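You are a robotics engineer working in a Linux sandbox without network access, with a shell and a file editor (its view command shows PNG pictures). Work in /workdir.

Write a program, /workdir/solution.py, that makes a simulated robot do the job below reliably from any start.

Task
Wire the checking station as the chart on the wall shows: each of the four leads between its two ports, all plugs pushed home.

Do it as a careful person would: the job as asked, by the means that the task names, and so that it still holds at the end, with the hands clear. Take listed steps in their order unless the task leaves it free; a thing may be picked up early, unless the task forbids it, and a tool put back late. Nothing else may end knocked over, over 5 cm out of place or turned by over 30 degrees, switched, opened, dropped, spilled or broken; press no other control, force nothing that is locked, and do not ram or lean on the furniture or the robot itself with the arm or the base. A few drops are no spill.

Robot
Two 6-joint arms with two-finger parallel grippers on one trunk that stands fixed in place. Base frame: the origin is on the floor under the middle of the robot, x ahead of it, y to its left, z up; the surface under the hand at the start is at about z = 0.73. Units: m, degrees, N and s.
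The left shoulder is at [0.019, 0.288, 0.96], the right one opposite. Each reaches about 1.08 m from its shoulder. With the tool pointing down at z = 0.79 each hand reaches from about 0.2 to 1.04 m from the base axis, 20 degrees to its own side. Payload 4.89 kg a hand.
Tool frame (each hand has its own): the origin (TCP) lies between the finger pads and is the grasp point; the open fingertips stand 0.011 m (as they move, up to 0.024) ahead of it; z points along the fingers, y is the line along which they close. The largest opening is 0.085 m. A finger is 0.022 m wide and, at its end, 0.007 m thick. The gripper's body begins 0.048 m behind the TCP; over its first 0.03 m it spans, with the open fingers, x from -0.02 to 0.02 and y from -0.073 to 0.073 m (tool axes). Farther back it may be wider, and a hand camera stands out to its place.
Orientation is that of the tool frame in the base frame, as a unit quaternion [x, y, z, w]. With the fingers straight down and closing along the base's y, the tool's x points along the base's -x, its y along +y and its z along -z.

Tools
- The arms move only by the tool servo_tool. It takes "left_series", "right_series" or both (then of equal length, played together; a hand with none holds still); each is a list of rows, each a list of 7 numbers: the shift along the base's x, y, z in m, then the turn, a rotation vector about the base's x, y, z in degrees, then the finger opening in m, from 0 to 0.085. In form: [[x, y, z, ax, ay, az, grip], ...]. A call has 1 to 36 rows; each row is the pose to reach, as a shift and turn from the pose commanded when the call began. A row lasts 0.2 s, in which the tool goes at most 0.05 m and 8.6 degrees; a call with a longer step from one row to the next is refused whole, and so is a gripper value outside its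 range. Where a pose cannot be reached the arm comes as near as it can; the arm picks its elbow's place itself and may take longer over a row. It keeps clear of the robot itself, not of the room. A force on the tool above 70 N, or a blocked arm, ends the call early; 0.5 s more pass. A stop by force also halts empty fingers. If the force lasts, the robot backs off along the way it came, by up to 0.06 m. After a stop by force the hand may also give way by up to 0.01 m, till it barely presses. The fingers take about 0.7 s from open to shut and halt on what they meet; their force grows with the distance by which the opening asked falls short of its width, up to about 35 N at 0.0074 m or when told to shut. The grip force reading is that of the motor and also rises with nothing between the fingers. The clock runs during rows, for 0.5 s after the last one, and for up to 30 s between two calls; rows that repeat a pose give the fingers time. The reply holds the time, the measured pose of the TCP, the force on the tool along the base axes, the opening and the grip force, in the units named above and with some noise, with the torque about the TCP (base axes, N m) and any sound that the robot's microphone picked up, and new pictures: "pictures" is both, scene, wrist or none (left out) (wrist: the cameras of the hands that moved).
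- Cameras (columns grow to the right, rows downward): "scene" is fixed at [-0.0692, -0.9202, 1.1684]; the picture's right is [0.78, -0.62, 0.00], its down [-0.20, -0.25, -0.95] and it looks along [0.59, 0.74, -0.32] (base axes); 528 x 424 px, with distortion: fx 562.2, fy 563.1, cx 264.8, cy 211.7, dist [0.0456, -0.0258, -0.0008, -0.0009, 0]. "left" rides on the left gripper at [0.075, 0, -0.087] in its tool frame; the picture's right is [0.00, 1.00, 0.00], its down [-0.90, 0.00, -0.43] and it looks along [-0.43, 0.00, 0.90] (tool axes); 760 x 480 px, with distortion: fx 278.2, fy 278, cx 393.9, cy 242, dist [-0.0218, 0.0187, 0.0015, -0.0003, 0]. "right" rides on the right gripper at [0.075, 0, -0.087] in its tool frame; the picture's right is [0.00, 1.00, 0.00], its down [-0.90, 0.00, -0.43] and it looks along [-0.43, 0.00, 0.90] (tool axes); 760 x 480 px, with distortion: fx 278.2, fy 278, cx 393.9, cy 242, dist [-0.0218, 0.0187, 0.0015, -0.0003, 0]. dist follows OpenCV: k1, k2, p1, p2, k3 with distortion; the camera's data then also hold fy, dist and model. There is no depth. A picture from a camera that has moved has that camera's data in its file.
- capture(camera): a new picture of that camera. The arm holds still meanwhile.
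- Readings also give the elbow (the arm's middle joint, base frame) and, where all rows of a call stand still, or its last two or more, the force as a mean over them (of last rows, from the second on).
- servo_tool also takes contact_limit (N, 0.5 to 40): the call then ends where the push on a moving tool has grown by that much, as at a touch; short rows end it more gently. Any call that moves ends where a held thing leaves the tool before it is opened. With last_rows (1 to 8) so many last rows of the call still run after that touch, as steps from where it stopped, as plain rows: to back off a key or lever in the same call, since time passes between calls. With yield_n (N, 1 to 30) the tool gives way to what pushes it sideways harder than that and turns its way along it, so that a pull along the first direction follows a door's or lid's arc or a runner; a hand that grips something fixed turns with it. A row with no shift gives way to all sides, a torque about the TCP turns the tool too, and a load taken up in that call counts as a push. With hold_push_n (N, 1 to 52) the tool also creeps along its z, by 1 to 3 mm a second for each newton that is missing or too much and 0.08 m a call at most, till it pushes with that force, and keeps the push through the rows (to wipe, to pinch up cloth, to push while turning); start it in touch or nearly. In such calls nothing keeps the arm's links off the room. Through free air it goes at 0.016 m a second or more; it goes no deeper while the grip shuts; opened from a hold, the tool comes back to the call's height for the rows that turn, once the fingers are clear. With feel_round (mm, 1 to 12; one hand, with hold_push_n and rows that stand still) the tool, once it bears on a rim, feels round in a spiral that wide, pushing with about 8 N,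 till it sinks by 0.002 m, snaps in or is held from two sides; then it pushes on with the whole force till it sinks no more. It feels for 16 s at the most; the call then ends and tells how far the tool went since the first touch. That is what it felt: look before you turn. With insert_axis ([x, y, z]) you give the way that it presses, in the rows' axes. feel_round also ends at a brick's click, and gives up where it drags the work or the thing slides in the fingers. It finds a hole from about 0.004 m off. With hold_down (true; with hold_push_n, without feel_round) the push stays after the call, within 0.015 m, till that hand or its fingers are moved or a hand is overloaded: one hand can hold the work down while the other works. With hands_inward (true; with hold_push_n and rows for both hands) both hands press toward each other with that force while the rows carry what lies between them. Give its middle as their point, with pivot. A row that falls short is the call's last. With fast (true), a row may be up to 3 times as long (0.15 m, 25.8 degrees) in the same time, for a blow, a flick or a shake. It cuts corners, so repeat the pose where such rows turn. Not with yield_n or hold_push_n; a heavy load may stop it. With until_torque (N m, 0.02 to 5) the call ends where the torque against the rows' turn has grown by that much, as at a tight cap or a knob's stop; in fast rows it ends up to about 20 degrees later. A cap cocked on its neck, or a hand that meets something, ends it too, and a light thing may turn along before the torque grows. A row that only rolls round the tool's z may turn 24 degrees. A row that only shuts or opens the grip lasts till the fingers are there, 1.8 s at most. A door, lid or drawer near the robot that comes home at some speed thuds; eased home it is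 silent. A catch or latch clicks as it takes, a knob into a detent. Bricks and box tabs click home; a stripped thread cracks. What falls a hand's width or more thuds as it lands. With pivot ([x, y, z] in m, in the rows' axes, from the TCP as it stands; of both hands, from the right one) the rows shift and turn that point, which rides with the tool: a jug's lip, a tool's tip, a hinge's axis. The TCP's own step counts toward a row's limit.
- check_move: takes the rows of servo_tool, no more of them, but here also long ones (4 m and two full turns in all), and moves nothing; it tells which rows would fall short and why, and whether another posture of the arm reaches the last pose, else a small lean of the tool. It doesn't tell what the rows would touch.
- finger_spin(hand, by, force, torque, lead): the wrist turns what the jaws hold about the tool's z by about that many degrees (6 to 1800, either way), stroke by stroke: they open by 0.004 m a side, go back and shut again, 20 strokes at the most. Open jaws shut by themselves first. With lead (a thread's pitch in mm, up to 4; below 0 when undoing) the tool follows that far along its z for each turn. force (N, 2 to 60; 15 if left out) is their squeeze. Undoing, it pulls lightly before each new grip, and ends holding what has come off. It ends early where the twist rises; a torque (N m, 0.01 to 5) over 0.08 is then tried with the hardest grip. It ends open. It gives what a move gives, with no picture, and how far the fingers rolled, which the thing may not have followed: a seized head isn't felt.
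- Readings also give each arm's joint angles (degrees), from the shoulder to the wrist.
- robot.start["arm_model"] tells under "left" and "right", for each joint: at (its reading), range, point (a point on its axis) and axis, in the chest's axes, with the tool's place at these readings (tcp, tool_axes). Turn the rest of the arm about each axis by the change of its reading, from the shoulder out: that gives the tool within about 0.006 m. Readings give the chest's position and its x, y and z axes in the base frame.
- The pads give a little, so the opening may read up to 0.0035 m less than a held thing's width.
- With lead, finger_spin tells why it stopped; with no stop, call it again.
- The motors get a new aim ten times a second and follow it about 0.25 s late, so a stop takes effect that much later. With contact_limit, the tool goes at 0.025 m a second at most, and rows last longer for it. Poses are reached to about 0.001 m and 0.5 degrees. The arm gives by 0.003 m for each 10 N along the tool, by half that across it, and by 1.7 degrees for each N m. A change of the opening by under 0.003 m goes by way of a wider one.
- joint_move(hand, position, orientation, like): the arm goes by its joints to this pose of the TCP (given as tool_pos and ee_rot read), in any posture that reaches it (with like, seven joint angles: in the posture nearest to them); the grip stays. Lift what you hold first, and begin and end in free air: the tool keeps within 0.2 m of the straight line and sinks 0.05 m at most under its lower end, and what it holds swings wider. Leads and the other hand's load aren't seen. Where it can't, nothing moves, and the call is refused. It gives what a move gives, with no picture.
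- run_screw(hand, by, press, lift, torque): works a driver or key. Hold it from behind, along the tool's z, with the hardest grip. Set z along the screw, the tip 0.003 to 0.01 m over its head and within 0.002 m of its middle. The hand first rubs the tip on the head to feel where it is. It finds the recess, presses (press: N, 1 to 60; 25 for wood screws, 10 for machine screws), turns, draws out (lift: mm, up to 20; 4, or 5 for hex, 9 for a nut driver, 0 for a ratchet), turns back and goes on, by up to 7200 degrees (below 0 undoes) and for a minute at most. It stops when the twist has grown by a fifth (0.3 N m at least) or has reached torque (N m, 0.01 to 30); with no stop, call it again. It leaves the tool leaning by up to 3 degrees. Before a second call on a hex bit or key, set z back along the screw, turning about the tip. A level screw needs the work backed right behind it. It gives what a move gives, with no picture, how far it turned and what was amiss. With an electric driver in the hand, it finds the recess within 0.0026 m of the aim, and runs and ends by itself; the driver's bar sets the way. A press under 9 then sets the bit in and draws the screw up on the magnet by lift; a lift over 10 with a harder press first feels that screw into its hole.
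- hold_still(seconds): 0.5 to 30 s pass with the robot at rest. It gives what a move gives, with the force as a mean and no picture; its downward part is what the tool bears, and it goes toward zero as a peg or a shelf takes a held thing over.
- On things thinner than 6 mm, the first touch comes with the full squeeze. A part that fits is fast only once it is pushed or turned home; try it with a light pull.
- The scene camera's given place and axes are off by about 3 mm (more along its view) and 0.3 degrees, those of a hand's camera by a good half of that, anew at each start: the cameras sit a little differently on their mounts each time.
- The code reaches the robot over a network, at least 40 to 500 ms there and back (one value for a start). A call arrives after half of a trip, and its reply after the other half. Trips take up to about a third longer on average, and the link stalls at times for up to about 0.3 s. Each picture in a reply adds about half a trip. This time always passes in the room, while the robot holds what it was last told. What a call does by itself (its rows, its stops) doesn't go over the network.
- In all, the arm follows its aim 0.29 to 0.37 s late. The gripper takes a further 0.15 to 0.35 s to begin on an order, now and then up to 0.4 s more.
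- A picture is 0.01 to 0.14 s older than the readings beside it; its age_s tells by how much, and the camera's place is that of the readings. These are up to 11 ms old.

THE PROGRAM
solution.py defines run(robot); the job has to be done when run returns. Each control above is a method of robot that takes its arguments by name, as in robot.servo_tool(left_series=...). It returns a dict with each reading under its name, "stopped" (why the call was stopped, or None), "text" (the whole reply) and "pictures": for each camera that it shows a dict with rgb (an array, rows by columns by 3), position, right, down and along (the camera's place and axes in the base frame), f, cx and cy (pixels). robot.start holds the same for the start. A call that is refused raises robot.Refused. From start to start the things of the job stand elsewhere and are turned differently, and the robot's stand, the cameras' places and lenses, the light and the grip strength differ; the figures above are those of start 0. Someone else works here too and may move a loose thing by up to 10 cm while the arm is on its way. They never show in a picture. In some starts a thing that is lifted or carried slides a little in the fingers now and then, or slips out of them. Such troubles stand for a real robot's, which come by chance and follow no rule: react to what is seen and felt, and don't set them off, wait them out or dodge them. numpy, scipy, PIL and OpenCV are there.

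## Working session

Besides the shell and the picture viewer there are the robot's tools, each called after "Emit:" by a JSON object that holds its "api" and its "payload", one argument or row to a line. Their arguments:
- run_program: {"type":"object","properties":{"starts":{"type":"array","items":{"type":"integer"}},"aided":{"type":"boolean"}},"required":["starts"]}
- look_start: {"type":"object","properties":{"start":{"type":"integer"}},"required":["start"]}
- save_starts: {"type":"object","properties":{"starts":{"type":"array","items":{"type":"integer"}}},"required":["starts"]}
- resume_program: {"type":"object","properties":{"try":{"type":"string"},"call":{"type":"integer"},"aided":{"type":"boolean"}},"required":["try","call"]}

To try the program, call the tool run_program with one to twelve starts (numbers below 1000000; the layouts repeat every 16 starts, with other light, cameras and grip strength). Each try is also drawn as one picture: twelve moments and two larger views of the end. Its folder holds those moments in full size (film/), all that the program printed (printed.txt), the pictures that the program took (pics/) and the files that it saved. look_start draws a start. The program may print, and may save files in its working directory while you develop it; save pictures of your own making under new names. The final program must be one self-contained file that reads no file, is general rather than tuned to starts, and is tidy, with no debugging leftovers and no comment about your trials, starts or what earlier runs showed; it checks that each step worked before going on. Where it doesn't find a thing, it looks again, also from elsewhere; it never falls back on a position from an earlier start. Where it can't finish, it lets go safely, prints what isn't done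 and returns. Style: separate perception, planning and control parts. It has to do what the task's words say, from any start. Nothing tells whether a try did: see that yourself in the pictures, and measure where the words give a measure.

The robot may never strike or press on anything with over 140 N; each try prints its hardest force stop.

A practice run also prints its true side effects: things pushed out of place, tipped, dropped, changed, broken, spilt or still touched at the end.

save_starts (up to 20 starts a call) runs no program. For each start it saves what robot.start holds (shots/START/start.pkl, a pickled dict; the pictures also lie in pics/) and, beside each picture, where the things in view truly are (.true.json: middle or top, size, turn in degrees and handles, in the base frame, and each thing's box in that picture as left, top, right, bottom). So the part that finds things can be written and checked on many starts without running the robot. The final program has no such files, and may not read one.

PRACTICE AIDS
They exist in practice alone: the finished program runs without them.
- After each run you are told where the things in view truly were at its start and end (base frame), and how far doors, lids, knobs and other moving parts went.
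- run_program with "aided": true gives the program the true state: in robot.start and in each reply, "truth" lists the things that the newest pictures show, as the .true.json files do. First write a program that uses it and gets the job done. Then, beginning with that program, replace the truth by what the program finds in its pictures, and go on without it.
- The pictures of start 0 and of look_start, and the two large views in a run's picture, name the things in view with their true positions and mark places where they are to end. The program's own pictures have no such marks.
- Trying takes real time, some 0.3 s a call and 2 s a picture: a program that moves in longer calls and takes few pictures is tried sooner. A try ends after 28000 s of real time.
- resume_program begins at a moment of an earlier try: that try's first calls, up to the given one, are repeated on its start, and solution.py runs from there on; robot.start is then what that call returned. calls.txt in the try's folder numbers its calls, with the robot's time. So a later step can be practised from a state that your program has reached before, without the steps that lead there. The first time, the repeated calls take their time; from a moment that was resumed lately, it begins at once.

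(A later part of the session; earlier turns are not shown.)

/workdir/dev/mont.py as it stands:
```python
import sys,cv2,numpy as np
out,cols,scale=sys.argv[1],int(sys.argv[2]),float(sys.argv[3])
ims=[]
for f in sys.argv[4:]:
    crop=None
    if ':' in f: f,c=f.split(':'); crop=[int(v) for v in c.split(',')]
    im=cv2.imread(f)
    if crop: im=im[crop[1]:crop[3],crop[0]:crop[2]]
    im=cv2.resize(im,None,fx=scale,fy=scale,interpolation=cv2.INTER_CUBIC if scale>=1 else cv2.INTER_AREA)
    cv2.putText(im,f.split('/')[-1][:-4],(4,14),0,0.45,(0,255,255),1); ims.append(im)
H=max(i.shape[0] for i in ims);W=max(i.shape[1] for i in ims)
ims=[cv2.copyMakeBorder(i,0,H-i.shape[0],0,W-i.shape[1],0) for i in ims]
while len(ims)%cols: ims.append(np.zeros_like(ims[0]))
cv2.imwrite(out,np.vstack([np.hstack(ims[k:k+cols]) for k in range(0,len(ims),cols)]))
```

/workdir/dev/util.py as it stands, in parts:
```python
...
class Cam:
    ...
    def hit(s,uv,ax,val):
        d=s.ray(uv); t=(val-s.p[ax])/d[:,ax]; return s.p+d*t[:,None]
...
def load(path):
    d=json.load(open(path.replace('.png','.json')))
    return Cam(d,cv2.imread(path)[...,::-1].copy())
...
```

View /tmp/a.png

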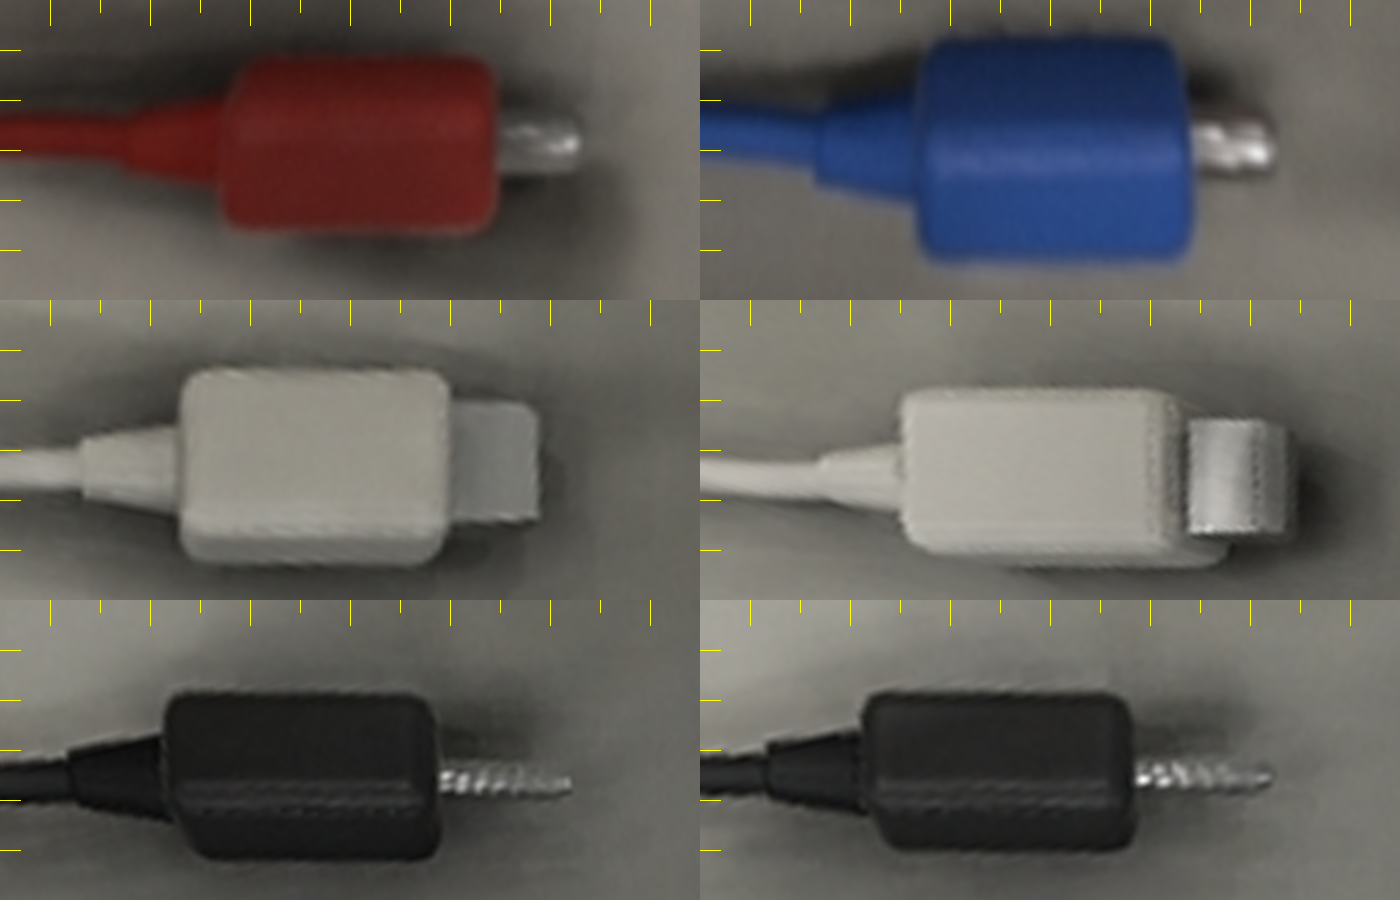

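View /tmp/b.png

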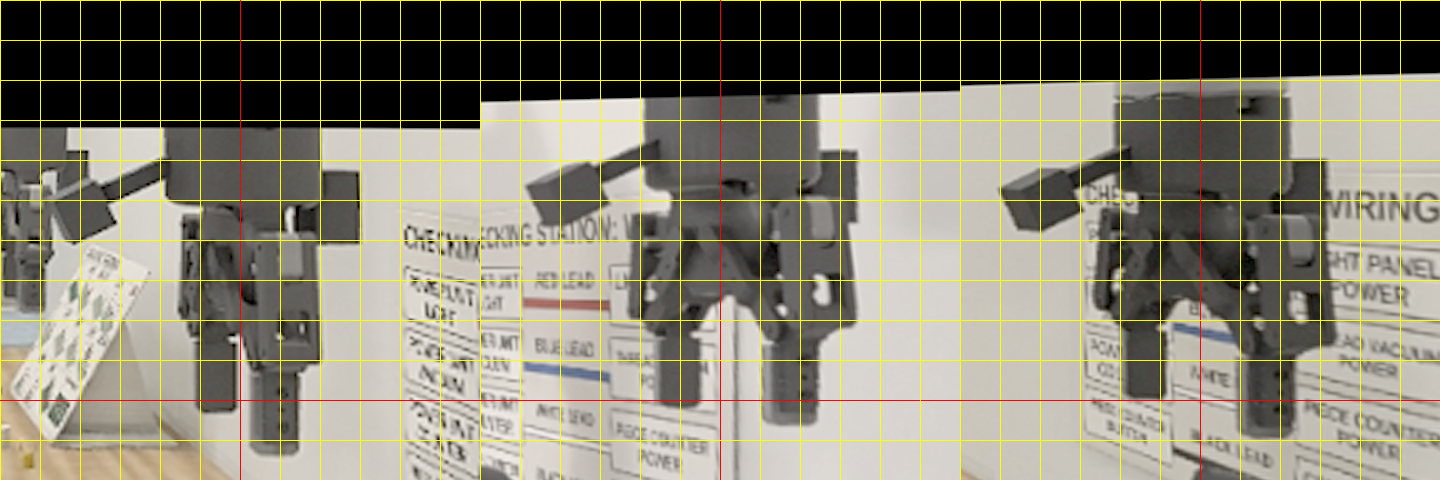

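```bash
cd /workdir; cat > dev/base.py <<'EOF'
import numpy as np, pickle
from scipy.spatial.transform import Rotation as Rot
DOWN = np.array([[-1,0,0],[0,1,0],[0,0,-1.]])
def ori(yaw, tilt, flip=False):
    R = Rot.from_euler('z',yaw,degrees=True).as_matrix() @ Rot.from_euler('y',-tilt,degrees=True).as_matrix() @ DOWN
    return R @ np.diag([-1,-1,1.]) if flip else R
class A:
    def __init__(s, robot): s.r=robot; s.last=robot.start; s.grip={h:(round(s.last[h+'_width'],3) if s.last[h+'_grasp_force']<5 else 0) for h in ('left','right')}; s.n=0; s.grip={h:min(.085,g) for h,g in s.grip.items()}
    def pose(s,h): return np.array(s.last[h+'_tool_pos']), Rot.from_quat(s.last[h+'_ee_rot']).as_matrix()
    def log(s,h,tag=''):
        s.n+=1; L=s.last
        print(s.n,tag,h,L[h+'_tool_pos'],'stop',L['stopped'],'F',L.get(h+'_mean force',L[h+'_wrist_force']),'M',L[h+'_moment'],'w',L[h+'_width'],L[h+'_grasp_force'],'t',L['time'],[ (k,L[k]) for k in L if 'sound' in k or 'hear' in k])
    def rel(s,h,d,n=1,hold=3,grip=None,w=(0,0,0),tag='',**kw):
        if grip is not None: s.grip[h]=grip
        d=np.array(d,float); w=np.array(w,float)
        rows=[[*(d*k/n),*(w*k/n),s.grip[h]] for k in list(range(1,n+1))+[n]*hold]
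        s.last=s.r.servo_tool(**{h+'_series':[[float(v) for v in r] for r in rows]},**kw); s.log(h,tag)
    def move(s,h,p,R,grip=None,speed=.04,**kw):
        p0,R0=s.pose(h)
        d=np.array(p)-p0; w=Rot.from_matrix(R@R0.T).as_rotvec(degrees=True)
        n=int(max(1,np.ceil(np.linalg.norm(d)/speed),np.ceil(np.linalg.norm(w)/7)))
        s.rel(h,d,n,grip=grip,w=w,**kw)
    def truth(s,key='plug'):
        for t in s.last.get('truth',[]):
            if key in t['name']: print('    ',t['name'],t['centre'],t.get('yaw'),t.get('tilt'),t.get('foot_top_z'))
EOF
cat dev/base.py - > solution.py <<'EOF'
def run(robot):
    a=A(robot); h='left'; T=27
    print(robot.start['truth'] if not isinstance(robot.start['truth'],dict) else robot.start['truth'].keys())
    a.move(h,[0.42,0.33,0.78],ori(101,T),grip=0.013)
    a.rel(h,[0,0,-.03],n=15,contact_limit=3,tag='touch'); print(a.last['text'])
    a.rel(h,[0,0,0],tag='still'); 
    a.rel(h,[0,0,.02],grip=0.03)
    a.rel(h,[0,0,-.03],n=15,contact_limit=3,tag='touch30')
    a.rel(h,[0,0,0],tag='still'); 
    a.rel(h,[0,0,.03])
    u=np.array([np.cos(np.radians(101)),np.sin(np.radians(101)),0])
    body=np.array([0.474,0.276,0.7365]); R=ori(101,T)
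    tcp=body-u*0.008; tcp[2]=0.7575
    a.move(h,tcp+[0,0,.03],R,pictures='wrist')
    a.move(h,tcp,R,speed=.01)
    a.move(h,tcp,R,pictures='wrist')
    a.rel(h,[0,0,0],grip=0,pictures='wrist',tag='closed'); a.truth('red lead plug')
    a.rel(h,[0,0,.06],n=4,pictures='wrist',tag='lifted'); a.truth('red lead plug')
    off=R.T@(body-tcp)
    R=ori(0,T); port=np.array([0.557,0.1594,0.769])
    g=port-[0.024+0.008,0,0]-R@off
    a.move(h,g+[-.04,0,.02],R,speed=.02)
    a.move(h,g,R,speed=.02)
    a.move('right',[0.50,-0.02,0.92],ori(90,35))
    a.move('right',[0.50,0.06,0.83],ori(90,35),pictures='wrist'); a.truth('red lead plug')
    a.move(h,g,R,pictures='wrist'); a.truth('red lead plug')
    for k in range(13):
        a.rel(h,[0.002,0,0],hold=4,tag='in')
        if abs(a.last['left_mean force'][0])>20: break
    print(a.last['text'])
    a.rel('right',[0,0,0],pictures='wrist');a.truth('red lead plug')
    a.rel(h,[0,0,0],pictures='wrist');
EOF
```

```text
(no output)
```

Emit:
{"api": "run_program", "payload": {
  "starts": [0],
  "aided": true
}}

```text
start 0: the program ran to its end; ended at 60 s after 26 calls; force stops 0; side effects: red lead a is still touched; picture: runs/003_start0/film.png
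truly, at the start (base frame, m): red lead middle [0.505, 0.103, 0.733]; red lead plug middle [0.474, 0.276, 0.736], turned 11.0 degrees; red lead plug middle [0.544, -0.068, 0.736], turned -169.0 degrees; blue lead middle [0.525, 0.013, 0.734]; blue lead plug middle [0.522, 0.188, 0.736], turned 7.0 degrees; blue lead plug middle [0.531, -0.163, 0.736], turned -178.0 degrees; white lead middle [0.422, -0.347, 0.732]; white lead plug middle [0.394, -0.174, 0.735], turned 11.0 degrees; white lead plug middle [0.459, -0.519, 0.735], turned -169.0 degrees; black lead middle [0.383, -0.245, 0.734]; black lead plug middle [0.423, -0.072, 0.736], turned -14.0 degrees; black lead plug middle [0.334, -0.417, 0.736], turned 166.0 degrees
truly, at the end (base frame, m): red lead middle [0.474, 0.065, 0.742]; red lead plug middle [0.532, 0.159, 0.768], turned -90.0 degrees; red lead plug middle [0.545, -0.067, 0.736], turned -163.0 degrees; blue lead middle [0.516, 0.011, 0.734]; blue lead plug middle [0.52, 0.186, 0.736], turned -3.0 degrees; blue lead plug middle [0.531, -0.163, 0.736], turned -178.0 degrees; white lead middle [0.422, -0.347, 0.732]; white lead plug middle [0.394, -0.174, 0.735], turned 11.0 degrees; white lead plug middle [0.459, -0.519, 0.735], turned -169.0 degrees; black lead middle [0.383, -0.245, 0.734]; black lead plug middle [0.423, -0.072, 0.736], turned -14.0 degrees; black lead plug middle [0.334, -0.417, 0.736], turned 166.0 degrees
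0852 0.1 t 39.5 []
16  right [0.4996, 0.0599, 0.8302] stop None F [0.29, 0.41, -0.28] M [0.01, 0.0, 0.03] w 0.0852 0.1 t 41.8 []
     red lead plug [0.525, 0.16, 0.768] -90.0 90 [0.761, 0.774]
     red lead plug [0.545, -0.067, 0.736] -164.0 90 [0.73, 0.743]
17  left [0.5172, 0.159, 0.7894] stop None F [0.07, -0.08, -0.2] M [-0.02, -0.04, -0.02] w 0.0128 34.9 t 43.5 []
     red lead plug [0.525, 0.159, 0.768] -90.0 90 [0.761, 0.774]
     red lead plug [0.545, -0.067, 0.736] -164.0 90 [0.73, 0.743]
18 in left [0.5194, 0.1588, 0.7893] stop None F [-0.06, 0.1, -0.15] M [-0.03, 0.01, 0.03] w 0.0128 34.2 t 45.5 []
19 in left [0.5212, 0.1589, 0.7893] stop None F [-0.19, 0.18, 0.08] M [-0.01, 0.03, 0.0] w 0.0128 34.9 t 47.3 []
20 in left [0.5231, 0.1589, 0.7896] stop None F [0.02, -0.09, -0.31] M [-0.02, 0.0, 0.0] w 0.0128 35.3 t 49.1 []
21 in left [0.5234, 0.1588, 0.7896] stop None F [-5.57, 1.36, 0.43] M [0.03, 0.09, 0.04] w 0.0128 35.0 t 51.0 []
22 in left [0.5236, 0.1588, 0.7897] stop None F [-10.6, 1.55, 0.78] M [0.02, 0.19, 0.05] w 0.0128 34.8 t 52.9 []
23 in left [0.5237, 0.159, 0.7898] stop None F [-18.23, 1.27, 2.93] M [0.0, 0.28, 0.04] w 0.0128 34.1 t 54.7 []
24 in left [0.5239, 0.159, 0.7899] stop None F [-22.74, 0.85, 2.9] M [0.0, 0.41, 0.02] w 0.0128 34.4 t 56.6 []
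time: 56.6
left_tool_pos: [0.5239, 0.159, 0.7899]
left_ee_rot: [0.002, 0.975, 0.001, 0.224]
left_wrist_force: [-22.7, 0.5, 3.2]
left_mean force: [-22.74, 0.85, 2.9]
left_moment: [0.0, 0.41, 0.02]
left_width: 0.0128
left_grasp_force: 34.4
left_joint angles: [18.5, 28.1, 0.0, 132.3, 185.1, 97.9, 16.5]
left_elbow: [0.2487, 0.3477, 1.3381]
right_tool_pos: [0.4992, 0.0599, 0.8305]
right_ee_rot: [0.675, -0.675, -0.21, -0.212]
right_wrist_force: [0.5, 0.2, 0.2]
right_mean force: [0.05, -0.02, 0.17]
right_moment: [0.03, 0.0, 0.02]
right_width: 0.0852
right_grasp_force: 0.0
right_joint angles: [24.0, 31.2, 0.0, 114.0, 161.0, 58.7, -61.5]
right_elbow: [0.257, -0.3223, 1.3256]
left joints allow a turn about the tool's z of: [190.0, -150.0]
chest position: [-0.0005, 0.0002, 0.9601]
chest axes: [[1.0, 0.0, 0.0006], [0.0, 1.0, 0.0], [-0.0006, 0.0, 1.0]]
25  right [0.4992, 0.0599, 0.8304] stop None F [-0.21, 0.12, 0.19] M [-0.02, 0.02, -0.03] w 0.0852 0.1 t 58.2 []
     red lead plug [0.532, 0.159, 0.768] -90.0 89 [0.761, 0.775]
     red lead plug [0.545, -0.067, 0.736] -163.0 90 [0.73, 0.743]
26  left [0.5239, 0.1591, 0.7899] stop None F [-22.51, 0.89, 3.08] M [0.02, 0.43, 0.03] w 0.0128 34.8 t 60.0 []
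```

```bash
cd /workdir; R=runs/003_start0; tail -n +2 $R/printed.txt | head -52 | cut -c1-220; ls $R/pics/*.png | tr '\n' ' '; python3 dev/mont.py /tmp/a.png 3 2 $(ls $R/pics/*.png | grep -v 000_ | sed 's/$/:270,150,530,390/')
```

```text
1  left [0.4196, 0.3303, 0.7797] stop None F [-0.2, 0.37, -0.34] M [-0.02, 0.0, 0.0] w 0.013 0.0 t 4.5 []
2 touch left [0.4195, 0.3297, 0.7565] stop stopped in row 14 (left hand): the force on the tool changed by as much as was asked; the commanded pose now lies on the row's line, as far along as the tool got F [0.1, -1.1, -
time: 8.1
left_tool_pos: [0.4195, 0.3297, 0.7565]
left_ee_rot: [0.749, -0.62, -0.18, -0.148]
left_wrist_force: [0.1, -1.1, -0.7]
left_moment: [0.0, -0.01, 0.0]
left_width: 0.013
left_grasp_force: 0.2
left_joint angles: [9.3, 22.4, 0.0, 135.5, 147.8, 115.2, 112.4]
left_elbow: [0.2212, 0.3899, 1.3539]
right_tool_pos: [0.5221, -0.3974, 1.0805]
right_ee_rot: [-0.001, 1.0, -0.001, 0.0]
right_wrist_force: [0.2, -0.3, -0.1]
right_moment: [0.02, -0.02, -0.03]
right_width: 0.0852
right_grasp_force: 0.1
right_joint angles: [-14.0, -6.0, 0.0, 104.8, 98.9, 90.1, -14.1]
right_elbow: [0.0164, -0.4013, 1.3831]
left joints allow a turn about the tool's z of: [280.0, -60.0]
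chest position: [-0.0, 0.0002, 0.9601]
chest axes: [[1.0, 0.0, 0.0], [0.0, 1.0, 0.0], [0.0, 0.0, 1.0]]
stopped in row 14 (left hand): the force on the tool changed by as much as was asked; the commanded pose now lies on the row's line, as far along as the tool got
3 still left [0.4195, 0.3297, 0.7565] stop None F [0.26, -0.36, 0.38] M [0.01, 0.02, -0.01] w 0.0124 0.1 t 9.7 []
4  left [0.4193, 0.3299, 0.7766] stop None F [-0.21, -0.05, 0.23] M [0.01, 0.0, -0.01] w 0.0299 0.0 t 11.4 []
5 touch30 left [0.4199, 0.3295, 0.7561] stop stopped in row 13 (left hand): the force on the tool changed by as much as was asked; the commanded pose now lies on the row's line, as far along as the tool got F [0.5, 0.5, 
6 still left [0.4199, 0.3295, 0.7561] stop None F [0.18, -0.03, 0.16] M [0.01, 0.02, 0.03] w 0.0299 0.2 t 16.2 []
7  left [0.4197, 0.3295, 0.7864] stop None F [-0.28, -0.01, 0.19] M [0.02, -0.06, 0.0] w 0.0299 0.1 t 17.8 []
8  left [0.4761, 0.2686, 0.7868] stop None F [-0.02, -0.41, 0.02] M [0.01, 0.01, 0.01] w 0.0299 0.0 t 19.9 []
9  left [0.4752, 0.2684, 0.7571] stop None F [-0.24, -0.02, 0.21] M [-0.01, 0.02, -0.03] w 0.0299 0.0 t 22.2 []
10  left [0.4753, 0.2678, 0.7582] stop None F [-0.01, 0.09, -0.35] M [0.01, -0.02, 0.0] w 0.0299 0.1 t 23.9 []
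11 closed left [0.4753, 0.2678, 0.7583] stop None F [0.27, -0.19, -0.05] M [0.02, 0.02, -0.01] w 0.0126 35.0 t 26.2 []
     red lead plug [0.474, 0.276, 0.737] 11.0 90 [0.73, 0.743]
     red lead plug [0.544, -0.068, 0.736] -169.0 90 [0.73, 0.743]
12 lifted left [0.475, 0.2676, 0.8181] stop None F [-0.11, -0.02, 0.15] M [-0.01, -0.02, 0.05] w 0.0126 34.8 t 28.6 []
     red lead plug [0.473, 0.276, 0.796] 11.0 90 [0.79, 0.803]
     red lead plug [0.544, -0.068, 0.736] -169.0 90 [0.73, 0.743]
13  left [0.4774, 0.1592, 0.8103] stop None F [-0.17, -0.2, -0.27] M [-0.03, 0.0, -0.04] w 0.0134 35.2 t 33.2 []
14  left [0.5163, 0.1597, 0.7895] stop None F [0.4, -0.06, 0.13] M [-0.05, -0.01, -0.02] w 0.0134 34.8 t 35.2 []
15  right [0.5003, -0.0204, 0.9199] stop None F [0.16, 0.6, 0.2] M [-0.02, 0.02, -0.01] w 0.0852 0.1 t 39.5 []
16  right [0.4996, 0.0599, 0.8302] stop None F [0.29, 0.41, -0.28] M [0.01, 0.0, 0.03] w 0.0852 0.1 t 41.8 []
     red lead plug [0.525, 0.16, 0.768] -90.0 90 [0.761, 0.774]
     red lead plug [0.545, -0.067, 0.736] -164.0 90 [0.73, 0.743]
17  left [0.5172, 0.159, 0.7894] stop None F [0.07, -0.08, -0.2] M [-0.02, -0.04, -0.02] w 0.0128 34.9 t 43.5 []
     red lead plug [0.525, 0.159, 0.768] -90.0 90 [0.761, 0.774]
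     red lead plug [0.545, -0.067, 0.736] -164.0 90 [0.73, 0.743]
18 in left [0.5194, 0.1588, 0.7893] stop None F [-0.06, 0.1, -0.15] M [-0.03, 0.01, 0.03] w 0.0128 34.2 t 45.5 []
19 in left [0.5212, 0.1589, 0.7893] stop None F [-0.19, 0.18, 0.08] M [-0.01, 0.03, 0.0] w 0.0128 34.9 t 47.3 []
20 in left [0.5231, 0.1589, 0.7896] stop None F [0.02, -0.09, -0.31] M [-0.02, 0.0, 0.0] w 0.0128 35.3 t 49.1 []
21 in left [0.5234, 0.1588, 0.7896] stop None F [-5.57, 1.36, 0.43] M [0.03, 0.09, 0.04] w 0.0128 35.0 t 51.0 []
22 in left [0.5236, 0.1588, 0.7897] stop None F [-10.6, 1.55, 0.78] M [0.02, 0.19, 0.05] w 0.0128 34.8 t 52.9 []
23 in left [0.5237, 0.159, 0.7898] stop None F [-18.23, 1.27, 2.93] M [0.0, 0.28, 0.04] w 0.0128 34.1 t 54.7 []
runs/003_start0/pics/000_left.png runs/003_start0/pics/000_right.png runs/003_start0/pics/000_scene.png runs/003_start0/pics/010_left.png runs/003_start0/pics/013_left.png runs/003_start0/pics/014_left.png runs/003_start0/pics/016_left.png runs/003_start0/pics/022_right.png runs/003_start0/pics/023_left.png runs/003_start0/pics/034_right.png runs/003_start0/pics/035_left.png 
```

View /tmp/a.png

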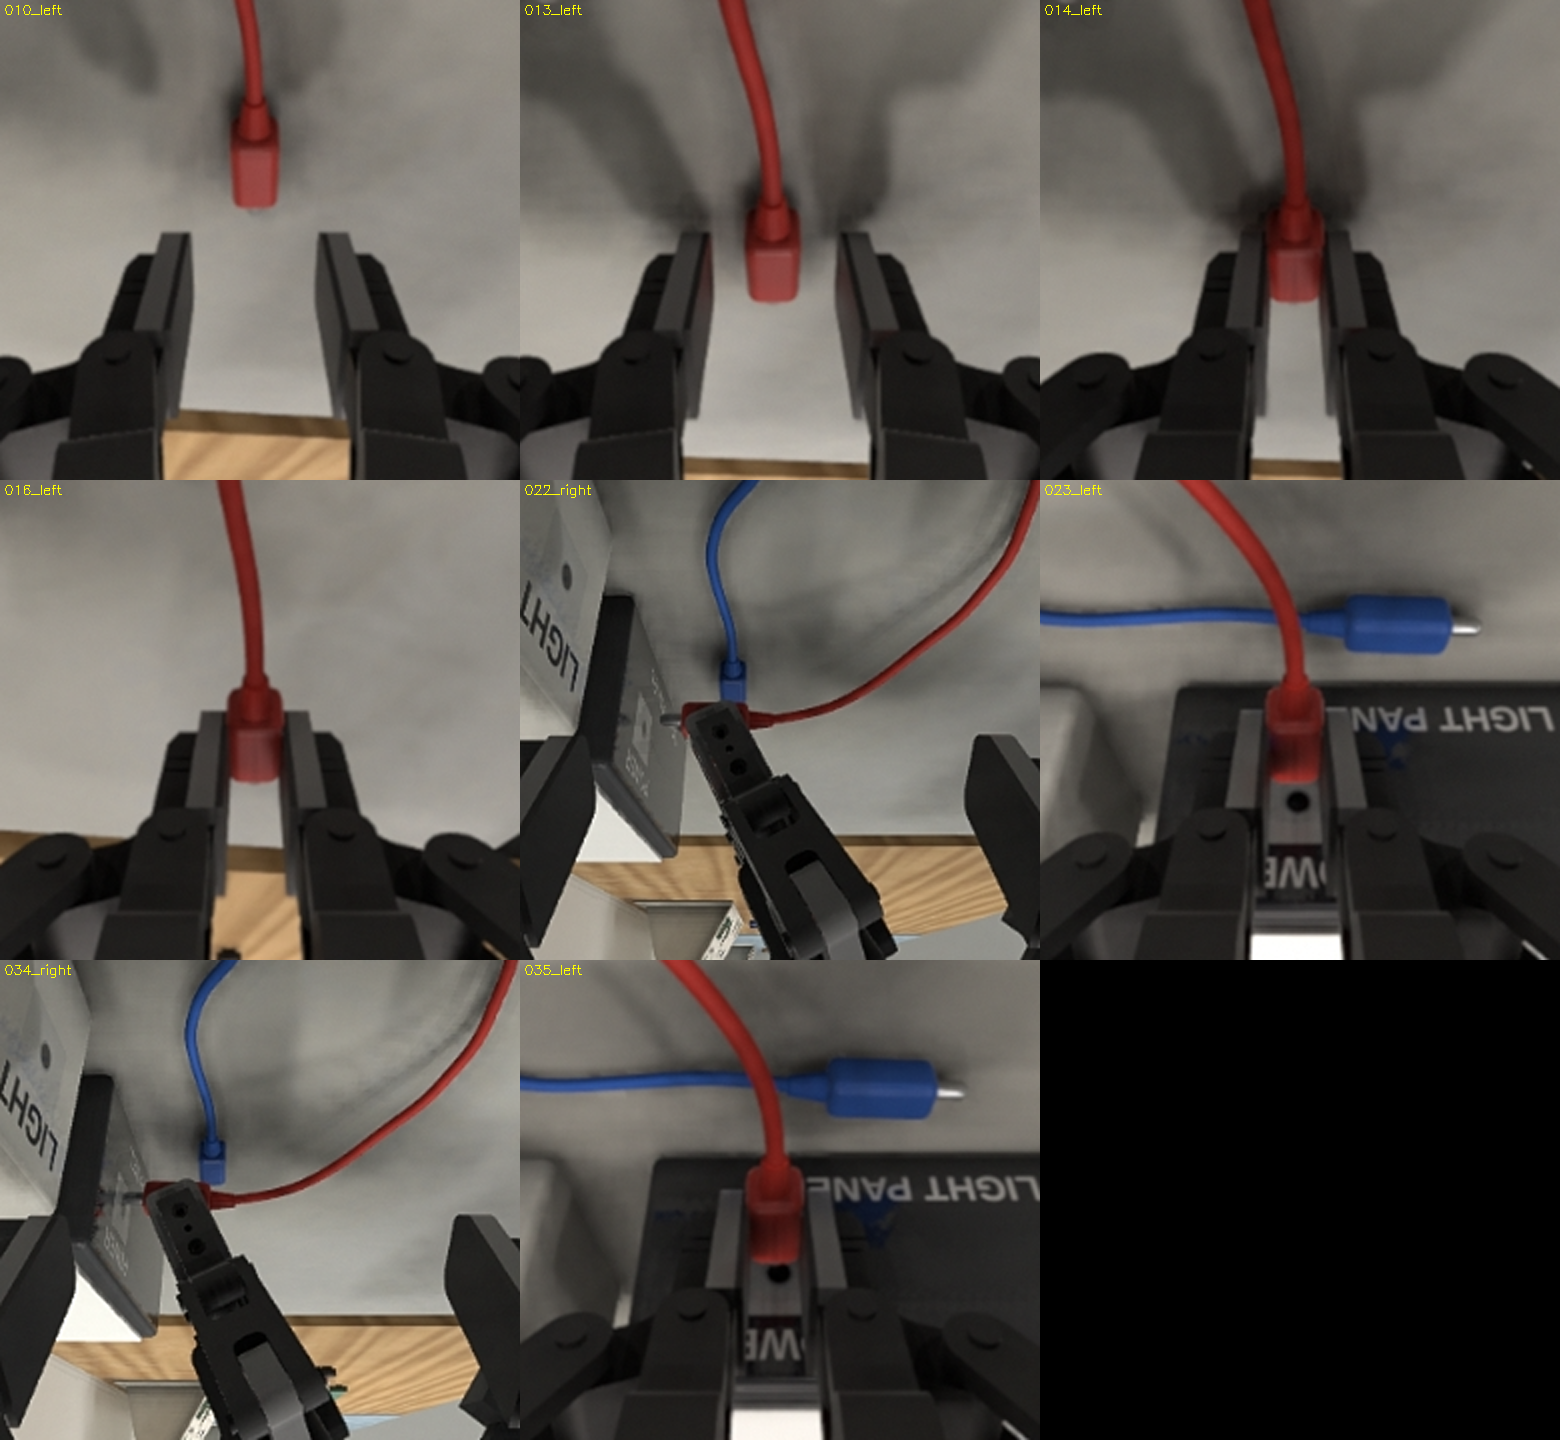

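```bash
cd /workdir; cat dev/base.py - > solution.py <<'EOF'
def run(robot):
    a=A(robot); h='left'; T=27
    a.rel(h,[0,0,0],hold=7,hold_push_n=15,feel_round=4,insert_axis=[1,0,0],tag='feel',pictures='wrist'); print([l for l in a.last['text'].split('\n') if not l.startswith(('left_','right_','chest'))]); a.truth('red lead plug')
    a.rel(h,[0,0,0],tag='still')
    for k in range(3): a.rel(h,[0.002,0,0],hold=4,tag='in')
    a.rel('right',[0,0,0],pictures='wrist');a.truth('red lead plug')
    for k in range(14): a.rel(h,[-0.0015,0,0],hold=4,tag='out')
    for k in range(14): a.rel(h,[0.0015,0,0],hold=4,tag='in')
    print([l for l in a.last['text'].split('\n') if not l.startswith(('left_','right_','chest'))])
    a.rel(h,[-.004,0,0],hold=2)
    a.rel(h,[0,0,0],grip=0.025,pictures='wrist'); a.truth('red lead plug')
    a.rel(h,[-.02,0,0.04],pictures='wrist'); a.truth('red lead plug')
    a.rel('right',[0,0,0],pictures='wrist');a.truth('red lead plug')
EOF
```

```text
(no output)
```

Emit:
{"api": "resume_program", "payload": {
  "try": "003_start0",
  "call": 19,
  "aided": true
}}

```text
start 0: the program ran to its end; ended at 121 s after 38 calls; force stops 0; side effects: none; picture: runs/004_start0/film.png
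truly, at the start (base frame, m): red lead middle [0.505, 0.103, 0.733]; red lead plug middle [0.474, 0.276, 0.736], turned 11.0 degrees; red lead plug middle [0.544, -0.068, 0.736], turned -169.0 degrees; blue lead middle [0.525, 0.013, 0.734]; blue lead plug middle [0.522, 0.188, 0.736], turned 7.0 degrees; blue lead plug middle [0.531, -0.163, 0.736], turned -178.0 degrees; white lead middle [0.422, -0.347, 0.732]; white lead plug middle [0.394, -0.174, 0.735], turned 11.0 degrees; white lead plug middle [0.459, -0.519, 0.735], turned -169.0 degrees; black lead middle [0.383, -0.245, 0.734]; black lead plug middle [0.423, -0.072, 0.736], turned -14.0 degrees; black lead plug middle [0.334, -0.417, 0.736], turned 166.0 degrees
truly, at the end (base frame, m): red lead middle [0.477, 0.067, 0.744]; red lead plug middle [0.54, 0.16, 0.773], turned -90.0 degrees; red lead plug middle [0.544, -0.067, 0.736], turned -161.0 degrees; blue lead middle [0.515, 0.01, 0.734]; blue lead plug middle [0.52, 0.186, 0.736], turned -4.0 degrees; blue lead plug middle [0.531, -0.163, 0.736], turned -178.0 degrees; white lead middle [0.422, -0.347, 0.732]; white lead plug middle [0.394, -0.174, 0.735], turned 11.0 degrees; white lead plug middle [0.459, -0.519, 0.735], turned -169.0 degrees; black lead middle [0.383, -0.245, 0.734]; black lead plug middle [0.423, -0.072, 0.736], turned -14.0 degrees; black lead plug middle [0.334, -0.417, 0.736], turned 166.0 degrees
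stop None F [0.13, 0.01, -0.09] M [-0.04, -0.01, -0.02] w 0.0126 34.6 t 89.3 []
22 in left [0.5209, 0.1601, 0.7941] stop None F [-0.22, 0.13, -0.49] M [0.02, -0.01, -0.01] w 0.0126 34.4 t 91.1 []
23 in left [0.5224, 0.1602, 0.794] stop None F [0.0, 0.02, -0.35] M [0.01, -0.03, 0.04] w 0.0126 35.1 t 93.0 []
24 in left [0.5238, 0.16, 0.7945] stop None F [-0.67, -0.28, 0.76] M [0.01, -0.04, -0.02] w 0.0126 34.3 t 94.8 []
25 in left [0.525, 0.1601, 0.7945] stop None F [-2.09, -0.93, 0.0] M [-0.04, 0.07, -0.02] w 0.0126 34.8 t 96.6 []
26 in left [0.5262, 0.1598, 0.7945] stop None F [-3.77, 0.37, 0.56] M [-0.01, 0.09, 0.03] w 0.0126 34.7 t 98.5 []
27 in left [0.5271, 0.1601, 0.7946] stop None F [-5.31, -0.93, 0.83] M [-0.04, 0.08, -0.04] w 0.0126 35.2 t 100.3 []
28 in left [0.5278, 0.1602, 0.7947] stop None F [-6.87, -1.28, 1.21] M [0.0, 0.13, -0.04] w 0.0126 34.7 t 102.1 []
29 in left [0.5285, 0.1599, 0.7945] stop None F [-9.53, 0.44, 3.58] M [0.03, 0.12, 0.03] w 0.0126 34.7 t 104.0 []
30 in left [0.531, 0.16, 0.7945] stop None F [-9.04, 0.27, 3.17] M [0.01, 0.1, 0.06] w 0.0126 34.9 t 105.8 []
31 in left [0.5321, 0.1601, 0.7945] stop None F [-9.04, -0.33, 0.86] M [0.01, 0.11, -0.01] w 0.0126 34.9 t 107.6 [('heard', 'snap')]
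32 in left [0.5328, 0.1601, 0.7945] stop None F [-11.42, -1.21, 3.19] M [-0.02, 0.11, -0.01] w 0.0126 34.3 t 109.5 []
33 in left [0.5328, 0.16, 0.7946] stop None F [-16.19, 0.54, 4.35] M [-0.01, 0.17, 0.05] w 0.0126 35.0 t 111.4 []
34 in left [0.5329, 0.1601, 0.7946] stop None F [-18.45, -0.89, 4.35] M [-0.02, 0.17, 0.01] w 0.0126 34.7 t 113.2 []
['time: 113.2', "left joints allow a turn about the tool's z of: [190.0, -160.0]"]
35  left [0.5327, 0.16, 0.7944] stop None F [-8.6, 0.89, 2.8] M [0.03, 0.09, 0.03] w 0.0126 34.7 t 114.6 []
36  left [0.5327, 0.16, 0.7944] stop None F [-0.18, -0.14, -0.01] M [-0.01, -0.03, -0.02] w 0.0246 0.0 t 117.1 []
     red lead plug [0.54, 0.16, 0.773] -90.0 88 [0.765, 0.78]
     red lead plug [0.544, -0.067, 0.736] -161.0 90 [0.73, 0.743]
37  left [0.5154, 0.1599, 0.8337] stop None F [-0.57, 0.27, 0.17] M [-0.01, 0.05, -0.02] w 0.0246 0.0 t 118.8 []
     red lead plug [0.54, 0.16, 0.773] -90.0 88 [0.765, 0.78]
     red lead plug [0.544, -0.067, 0.736] -161.0 90 [0.73, 0.743]
38  right [0.4999, 0.06, 0.8299] stop None F [-0.06, 0.08, 0.09] M [0.03, 0.04, 0.02] w 0.0852 0.0 t 120.6 []
     red lead plug [0.54, 0.16, 0.773] -90.0 88 [0.765, 0.78]
     red lead plug [0.544, -0.067, 0.736] -161.0 90 [0.73, 0.743]
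```

```bash
cd /workdir; R=runs/004_start0; head -30 $R/printed.txt | cut -c1-420;  python3 dev/mont.py /tmp/a.png 3 2 $(ls $R/pics/*.png | grep -v 000_ | tail -6| sed 's/$/:270,150,530,390/')
```

```text
1 feel left [0.5327, 0.1602, 0.7945] stop stopped in row 8 (left hand): it sank and bears again, or is held from two sides; the commanded pose is now the measured one F [-7.75, 0.16, 1.32] M [0.07, -0.02, 0.05] w 0.0126 34.2 t 52.4 [('heard', 'snap')]
['time: 52.4', "left joints allow a turn about the tool's z of: [190.0, -160.0]", 'the left tool went since the first touch: [0.0097, 0.001, 0.0047]', 'heard: snap', 'stopped in row 8 (left hand): it sank and bears again, or is held from two sides; the commanded pose is now the measured one']
     red lead plug [0.54, 0.16, 0.773] -90.0 87 [0.765, 0.78]
     red lead plug [0.544, -0.067, 0.736] -162.0 90 [0.73, 0.743]
2 still left [0.5327, 0.1602, 0.7945] stop None F [-0.62, -0.01, -0.19] M [-0.02, -0.01, 0.03] w 0.0126 35.0 t 54.1 []
3 in left [0.5328, 0.1601, 0.7946] stop None F [-6.58, 1.17, 1.2] M [0.05, 0.03, 0.06] w 0.0126 34.8 t 56.0 []
4 in left [0.5329, 0.1601, 0.7947] stop None F [-10.87, 1.34, 1.74] M [0.05, 0.11, 0.04] w 0.0126 35.0 t 57.8 []
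5 in left [0.533, 0.1601, 0.7948] stop None F [-19.17, 1.3, 2.54] M [0.06, 0.22, 0.07] w 0.0126 34.8 t 59.6 []
6  right [0.4996, 0.06, 0.8301] stop None F [0.09, -0.07, 0.44] M [-0.01, 0.0, 0.03] w 0.0852 0.0 t 61.3 []
     red lead plug [0.54, 0.16, 0.773] -90.0 87 [0.765, 0.781]
     red lead plug [0.544, -0.067, 0.736] -162.0 90 [0.73, 0.743]
7 out left [0.533, 0.1601, 0.7948] stop None F [-15.37, 1.3, 1.88] M [0.01, 0.18, 0.04] w 0.0126 34.9 t 63.3 []
8 out left [0.5329, 0.1601, 0.7947] stop None F [-11.52, 1.57, 1.12] M [0.03, 0.12, 0.07] w 0.0126 34.9 t 65.1 []
9 out left [0.5328, 0.1601, 0.7946] stop None F [-4.78, -0.12, 0.49] M [-0.01, 0.02, 0.03] w 0.0126 34.8 t 67.0 []
10 out left [0.5327, 0.1601, 0.7945] stop None F [-0.6, -0.04, -0.46] M [0.0, 0.0, 0.03] w 0.0126 34.7 t 68.8 []
11 out left [0.5326, 0.1601, 0.7944] stop None F [3.47, 0.25, -1.22] M [-0.01, -0.08, -0.02] w 0.0126 34.8 t 70.7 []
12 out left [0.5325, 0.1601, 0.7943] stop None F [7.63, 0.38, -1.59] M [-0.01, -0.13, 0.01] w 0.0126 35.0 t 72.5 []
13 out left [0.5314, 0.1599, 0.7942] stop None F [8.83, 0.59, -1.04] M [0.05, -0.15, 0.03] w 0.0126 34.6 t 74.4 []
14 out left [0.5301, 0.1601, 0.7942] stop None F [9.09, 0.81, -1.27] M [0.03, -0.17, 0.02] w 0.0126 34.5 t 76.3 []
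15 out left [0.5271, 0.1601, 0.7945] stop None F [4.47, 0.88, -0.18] M [-0.01, -0.08, 0.04] w 0.0126 35.1 t 78.2 []
16 out left [0.5242, 0.16, 0.7944] stop None F [0.3, 1.43, 0.06] M [0.04, -0.02, 0.04] w 0.0126 34.9 t 80.0 [('heard', 'pop')]
17 out left [0.5229, 0.1598, 0.7944] stop None F [0.23, -0.17, -0.23] M [0.02, 0.02, 0.01] w 0.0126 34.7 t 81.8 []
18 out left [0.5217, 0.1597, 0.7944] stop None F [-0.02, -0.02, -0.09] M [0.02, 0.02, -0.02] w 0.0126 35.1 t 83.7 []
19 out left [0.5198, 0.1596, 0.7942] stop None F [-0.02, 0.08, -0.1] M [0.02, -0.01, 0.0] w 0.0126 35.0 t 85.5 []
20 out left [0.5181, 0.1597, 0.7943] stop None F [0.24, 0.23, -0.27] M [0.02, -0.04, 0.01] w 0.0126 34.7 t 87.4 []
21 in left [0.5195, 0.1598, 0.7942] stop None F [0.13, 0.01, -0.09] M [-0.04, -0.01, -0.02] w 0.0126 34.6 t 89.3 []
22 in left [0.5209, 0.1601, 0.7941] stop None F [-0.22, 0.13, -0.49] M [0.02, -0.01, -0.01] w 0.0126 34.4 t 91.1 []
23 in left [0.5224, 0.1602, 0.794] stop None F [0.0, 0.02, -0.35] M [0.01, -0.03, 0.04] w 0.0126 35.1 t 93.0 []
24 in left [0.5238, 0.16, 0.7945] stop None F [-0.67, -0.28, 0.76] M [0.01, -0.04, -0.02] w 0.0126 34.3 t 94.8 []
25 in left [0.525, 0.1601, 0.7945] stop None F [-2.09, -0.93, 0.0] M [-0.04, 0.07, -0.02] w 0.0126 34.8 t 96.6 []
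```

View /tmp/a.png

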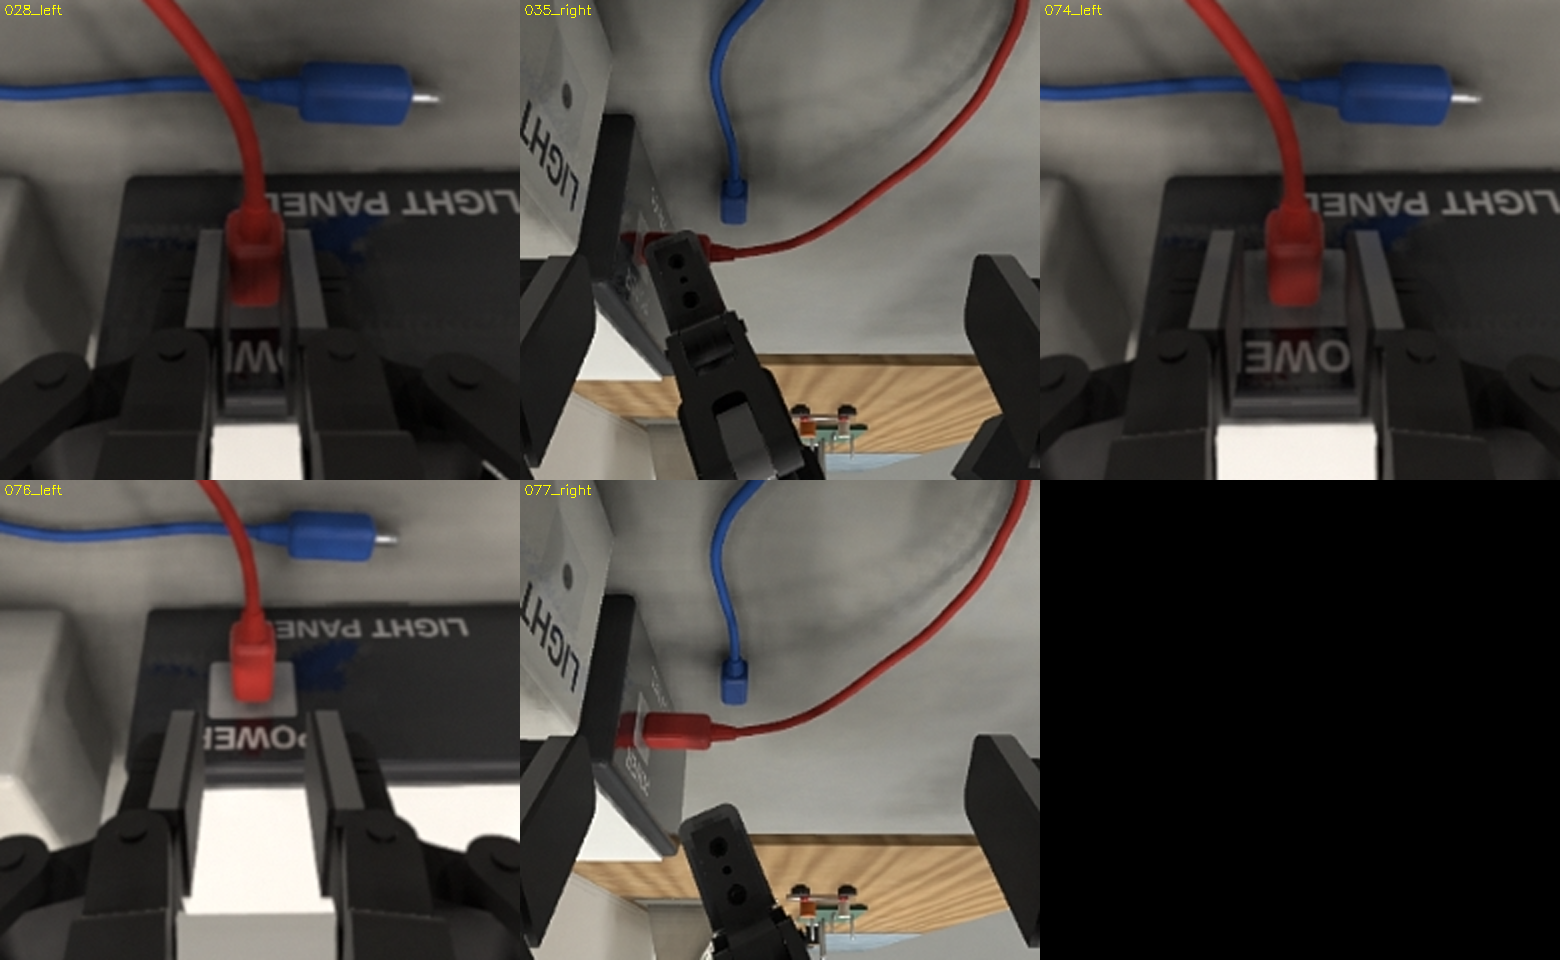

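```bash
cd /workdir; cat > dev/t3.py <<'EOF'
import sys,pickle; sys.path.insert(0,'dev')
from util import *
for s in range(16):
    out={}
    for h in ('right','left'):
        c=load(f'shots/{s}/pics/000_{h}.png'); hsv=cv2.cvtColor(cv2.GaussianBlur(c.rgb,(0,0),1),cv2.COLOR_RGB2HSV).astype(int)
        for nm,lo,hi,sat in (('yellow',20,33,170),('blue',102,120,150),('green',50,80,110)):
            m=((hsv[...,0]>=lo)&(hsv[...,0]<=hi)&(hsv[...,1]>sat)&(hsv[...,2]>35)).astype(np.uint8)
            m=cv2.morphologyEx(m,cv2.MORPH_OPEN,np.ones((5,5)))
            n,l,st,ce=cv2.connectedComponentsWithStats(m)
            if n<2: continue
            k=1+st[1:,4].argmax(); v,u=np.nonzero(l==k)
            if nm=='green': P=c.hit(ce[k],2,0.815)[0]; out[h[0]+nm]=P[:2].round(3).tolist(); continue
            if h=='left' and nm=='yellow': continue
            P=c.hit(np.c_[u,v],2,0.73); x=np.percentile(P[:,0],0.5); ys=P[P[:,0]<x+.008,1]
            out[h[0]+nm]=np.round([x,ys.min(),ys.max()],3).tolist(),np.median(hsv[l==k],0).astype(int).tolist()
    print(s,out)
EOF
python3 dev/t3.py
```

```text
0 {'ryellow': ([0.572, -0.472, -0.389], [23, 192, 141]), 'rblue': ([0.571, -0.178, -0.061], [110, 159, 97]), 'rgreen': [0.591, -0.427], 'lblue': ([0.571, -0.263, -0.133], [110, 163, 93])}
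1 {'ryellow': ([0.522, -0.481, -0.394], [22, 205, 115]), 'rblue': ([0.62, -0.172, -0.154], [110, 154, 72]), 'rgreen': [0.543, -0.43], 'lblue': ([0.512, -0.258, -0.234], [110, 153, 127]), 'lgreen': [0.547, -0.419]}
2 {'ryellow': ([0.717, -0.368, -0.296], [23, 194, 197]), 'rblue': ([0.739, -0.071, 0.053], [110, 163, 145]), 'rgreen': [0.745, -0.331], 'lblue': ([0.742, -0.155, -0.049], [110, 167, 140]), 'lgreen': [0.742, -0.333]}
3 {'ryellow': ([0.606, -0.404, -0.303], [24, 206, 131]), 'rblue': ([0.702, -0.076, -0.061], [110, 155, 75]), 'rgreen': [0.641, -0.331], 'lblue': ([0.617, -0.206, -0.051], [110, 161, 88])}
4 {'ryellow': ([0.66, -0.374, -0.297], [23, 207, 184]), 'rblue': ([0.696, -0.03, 0.02], [109, 157, 129]), 'rgreen': [0.693, -0.333], 'lblue': ([0.702, -0.181, -0.06], [109, 160, 142]), 'lgreen': [0.694, -0.32]}
5 {'ryellow': ([0.561, -0.401, -0.298], [22, 213, 111]), 'rblue': ([0.634, -0.096, -0.089], [110, 162, 42]), 'rgreen': [0.591, -0.332], 'lblue': ([0.565, -0.074, -0.041], [110, 161, 65])}
6 {'ryellow': ([0.51, -0.442, -0.353], [24, 191, 141]), 'rblue': ([0.602, -0.129, -0.111], [110, 155, 83]), 'rgreen': [0.545, -0.38], 'lblue': ([0.517, -0.223, -0.088], [110, 165, 106])}
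7 {'ryellow': ([0.665, -0.442, -0.353], [23, 198, 121]), 'rblue': ([0.716, -0.141, -0.133], [110, 158, 67]), 'rgreen': [0.69, -0.379], 'lblue': ([0.667, -0.095, -0.067], [110, 174, 83])}
8 {'ryellow': ([0.613, -0.374, -0.298], [23, 210, 132]), 'rblue': ([0.643, -0.09, 0.028], [110, 161, 92]), 'rgreen': [0.644, -0.331], 'lblue': ([0.625, -0.053, -0.032], [109, 166, 114])}
9 {'ryellow': ([0.717, -0.325, -0.249], [24, 204, 124]), 'rblue': ([0.738, -0.039, 0.076], [109, 165, 87]), 'rgreen': [0.742, -0.281], 'lblue': ([0.743, -0.119, 0.0], [110, 163, 105]), 'lgreen': [0.738, -0.274]}
10 {'ryellow': ([0.509, -0.43, -0.344], [22, 188, 154]), 'rblue': ([0.603, -0.111, -0.094], [110, 154, 73]), 'rgreen': [0.543, -0.38], 'lblue': ([0.507, -0.153, -0.127], [109, 166, 93])}
11 {'ryellow': ([0.567, -0.433, -0.347], [24, 193, 177]), 'rblue': ([0.659, -0.125, -0.109], [109, 154, 101]), 'rgreen': [0.591, -0.379], 'lblue': ([0.571, -0.256, -0.14], [109, 169, 132])}
12 {'ryellow': ([0.669, -0.433, -0.402], [23, 202, 244]), 'rblue': ([0.806, -0.187, -0.179], [110, 152, 159]), 'rgreen': [0.694, -0.435], 'lgreen': [0.691, -0.434]}
13 {'ryellow': ([0.627, -0.348, -0.258], [24, 201, 183]), 'rblue': ([0.635, -0.036, 0.073], [110, 158, 138]), 'rgreen': [0.644, -0.284], 'lblue': ([0.605, -0.04, -0.011], [110, 163, 69])}
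14 {'ryellow': ([0.606, -0.38, -0.294], [24, 185, 187]), 'rblue': ([0.607, -0.041, 0.052], [109, 155, 146]), 'rgreen': [0.639, -0.329], 'lblue': ([0.606, -0.125, -0.062], [110, 166, 89])}
15 {'ryellow': ([0.671, -0.339, -0.252], [23, 204, 141]), 'rblue': ([0.686, -0.043, 0.074], [110, 157, 101]), 'rgreen': [0.695, -0.284], 'lblue': ([0.663, -0.001, 0.032], [110, 177, 70])}
```

```bash
cd /workdir; cat dev/base.py - > solution.py <<'EOF'
import cv2
def button(p):
    hsv=cv2.cvtColor(cv2.GaussianBlur(p['rgb'],(0,0),1),cv2.COLOR_RGB2HSV).astype(int)
    m=((hsv[...,0]>=50)&(hsv[...,0]<=80)&(hsv[...,1]>110)&(hsv[...,2]>35)).astype(np.uint8)
    n,l,st,ce=cv2.connectedComponentsWithStats(m); k=1+st[1:,4].argmax()
    K=np.array([[p['f'],0,p['cx']],[0,p['fy'],p['cy']],[0,0,1]])
    x,y=cv2.undistortPoints(ce[k].reshape(1,1,2),K,np.array(p['dist']))[0,0]
    d=x*p['right']+y*p['down']+p['along']; return p['position']+d*(0.815-p['position'][2])/d[2]
def run(robot):
    a=A(robot); log=[]
    def shot(h,p,R,tag,**kw):
        a.move(h,p,R,pictures='wrist',tag=tag,grip=0.01,**kw); d=dict(a.last['pictures'][h]); d['tcp'],d['R']=a.pose(h); d['hand']=h; d['tag']=tag; log.append(d); return d
    a.move('left',[.45,.3,1.05],ori(0,0),grip=0.01)
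    b=button(shot('right',[.47,-.3,1.05],ori(0,15),'over')); F=b[0]-.037; y0=b[1]; print(b)
    shot('right',[F-.09,y0+.10,1.025],ori(0,-7),'top'); shot('left',[F-.09,y0+.59,1.025],ori(0,-7),'top')
    for h,yc,park in (('left',y0+.45,[.42,.5,1.05]),('right',y0+.13,[.42,-.5,1.05])):
        if h=='left': a.move('right',[.42,-.5,1.05],ori(0,0))
        a.move(h,[F-.09,yc,.95],ori(0,10))
        for dy,dx,z,yaw,tilt,roll in ((0,-.07,.83,0,25,0),(.06,-.07,.83,-40,30,0),(-.06,-.07,.83,40,30,0),(0,-.08,.81,0,0,0),(0,-.07,.83,0,20,30),(0,-.07,.83,0,20,-30)):
            shot(h,[F+dx,yc+dy,z],Rot.from_euler('x',roll,degrees=True).as_matrix()@ori(yaw,tilt),'cal')
        a.move(h,[F-.09,yc,1.0],ori(0,0)); a.move(h,park,ori(0,0))
    pickle.dump((b,log),open('views.pkl','wb'))
EOF
```

```text
(no output)
```

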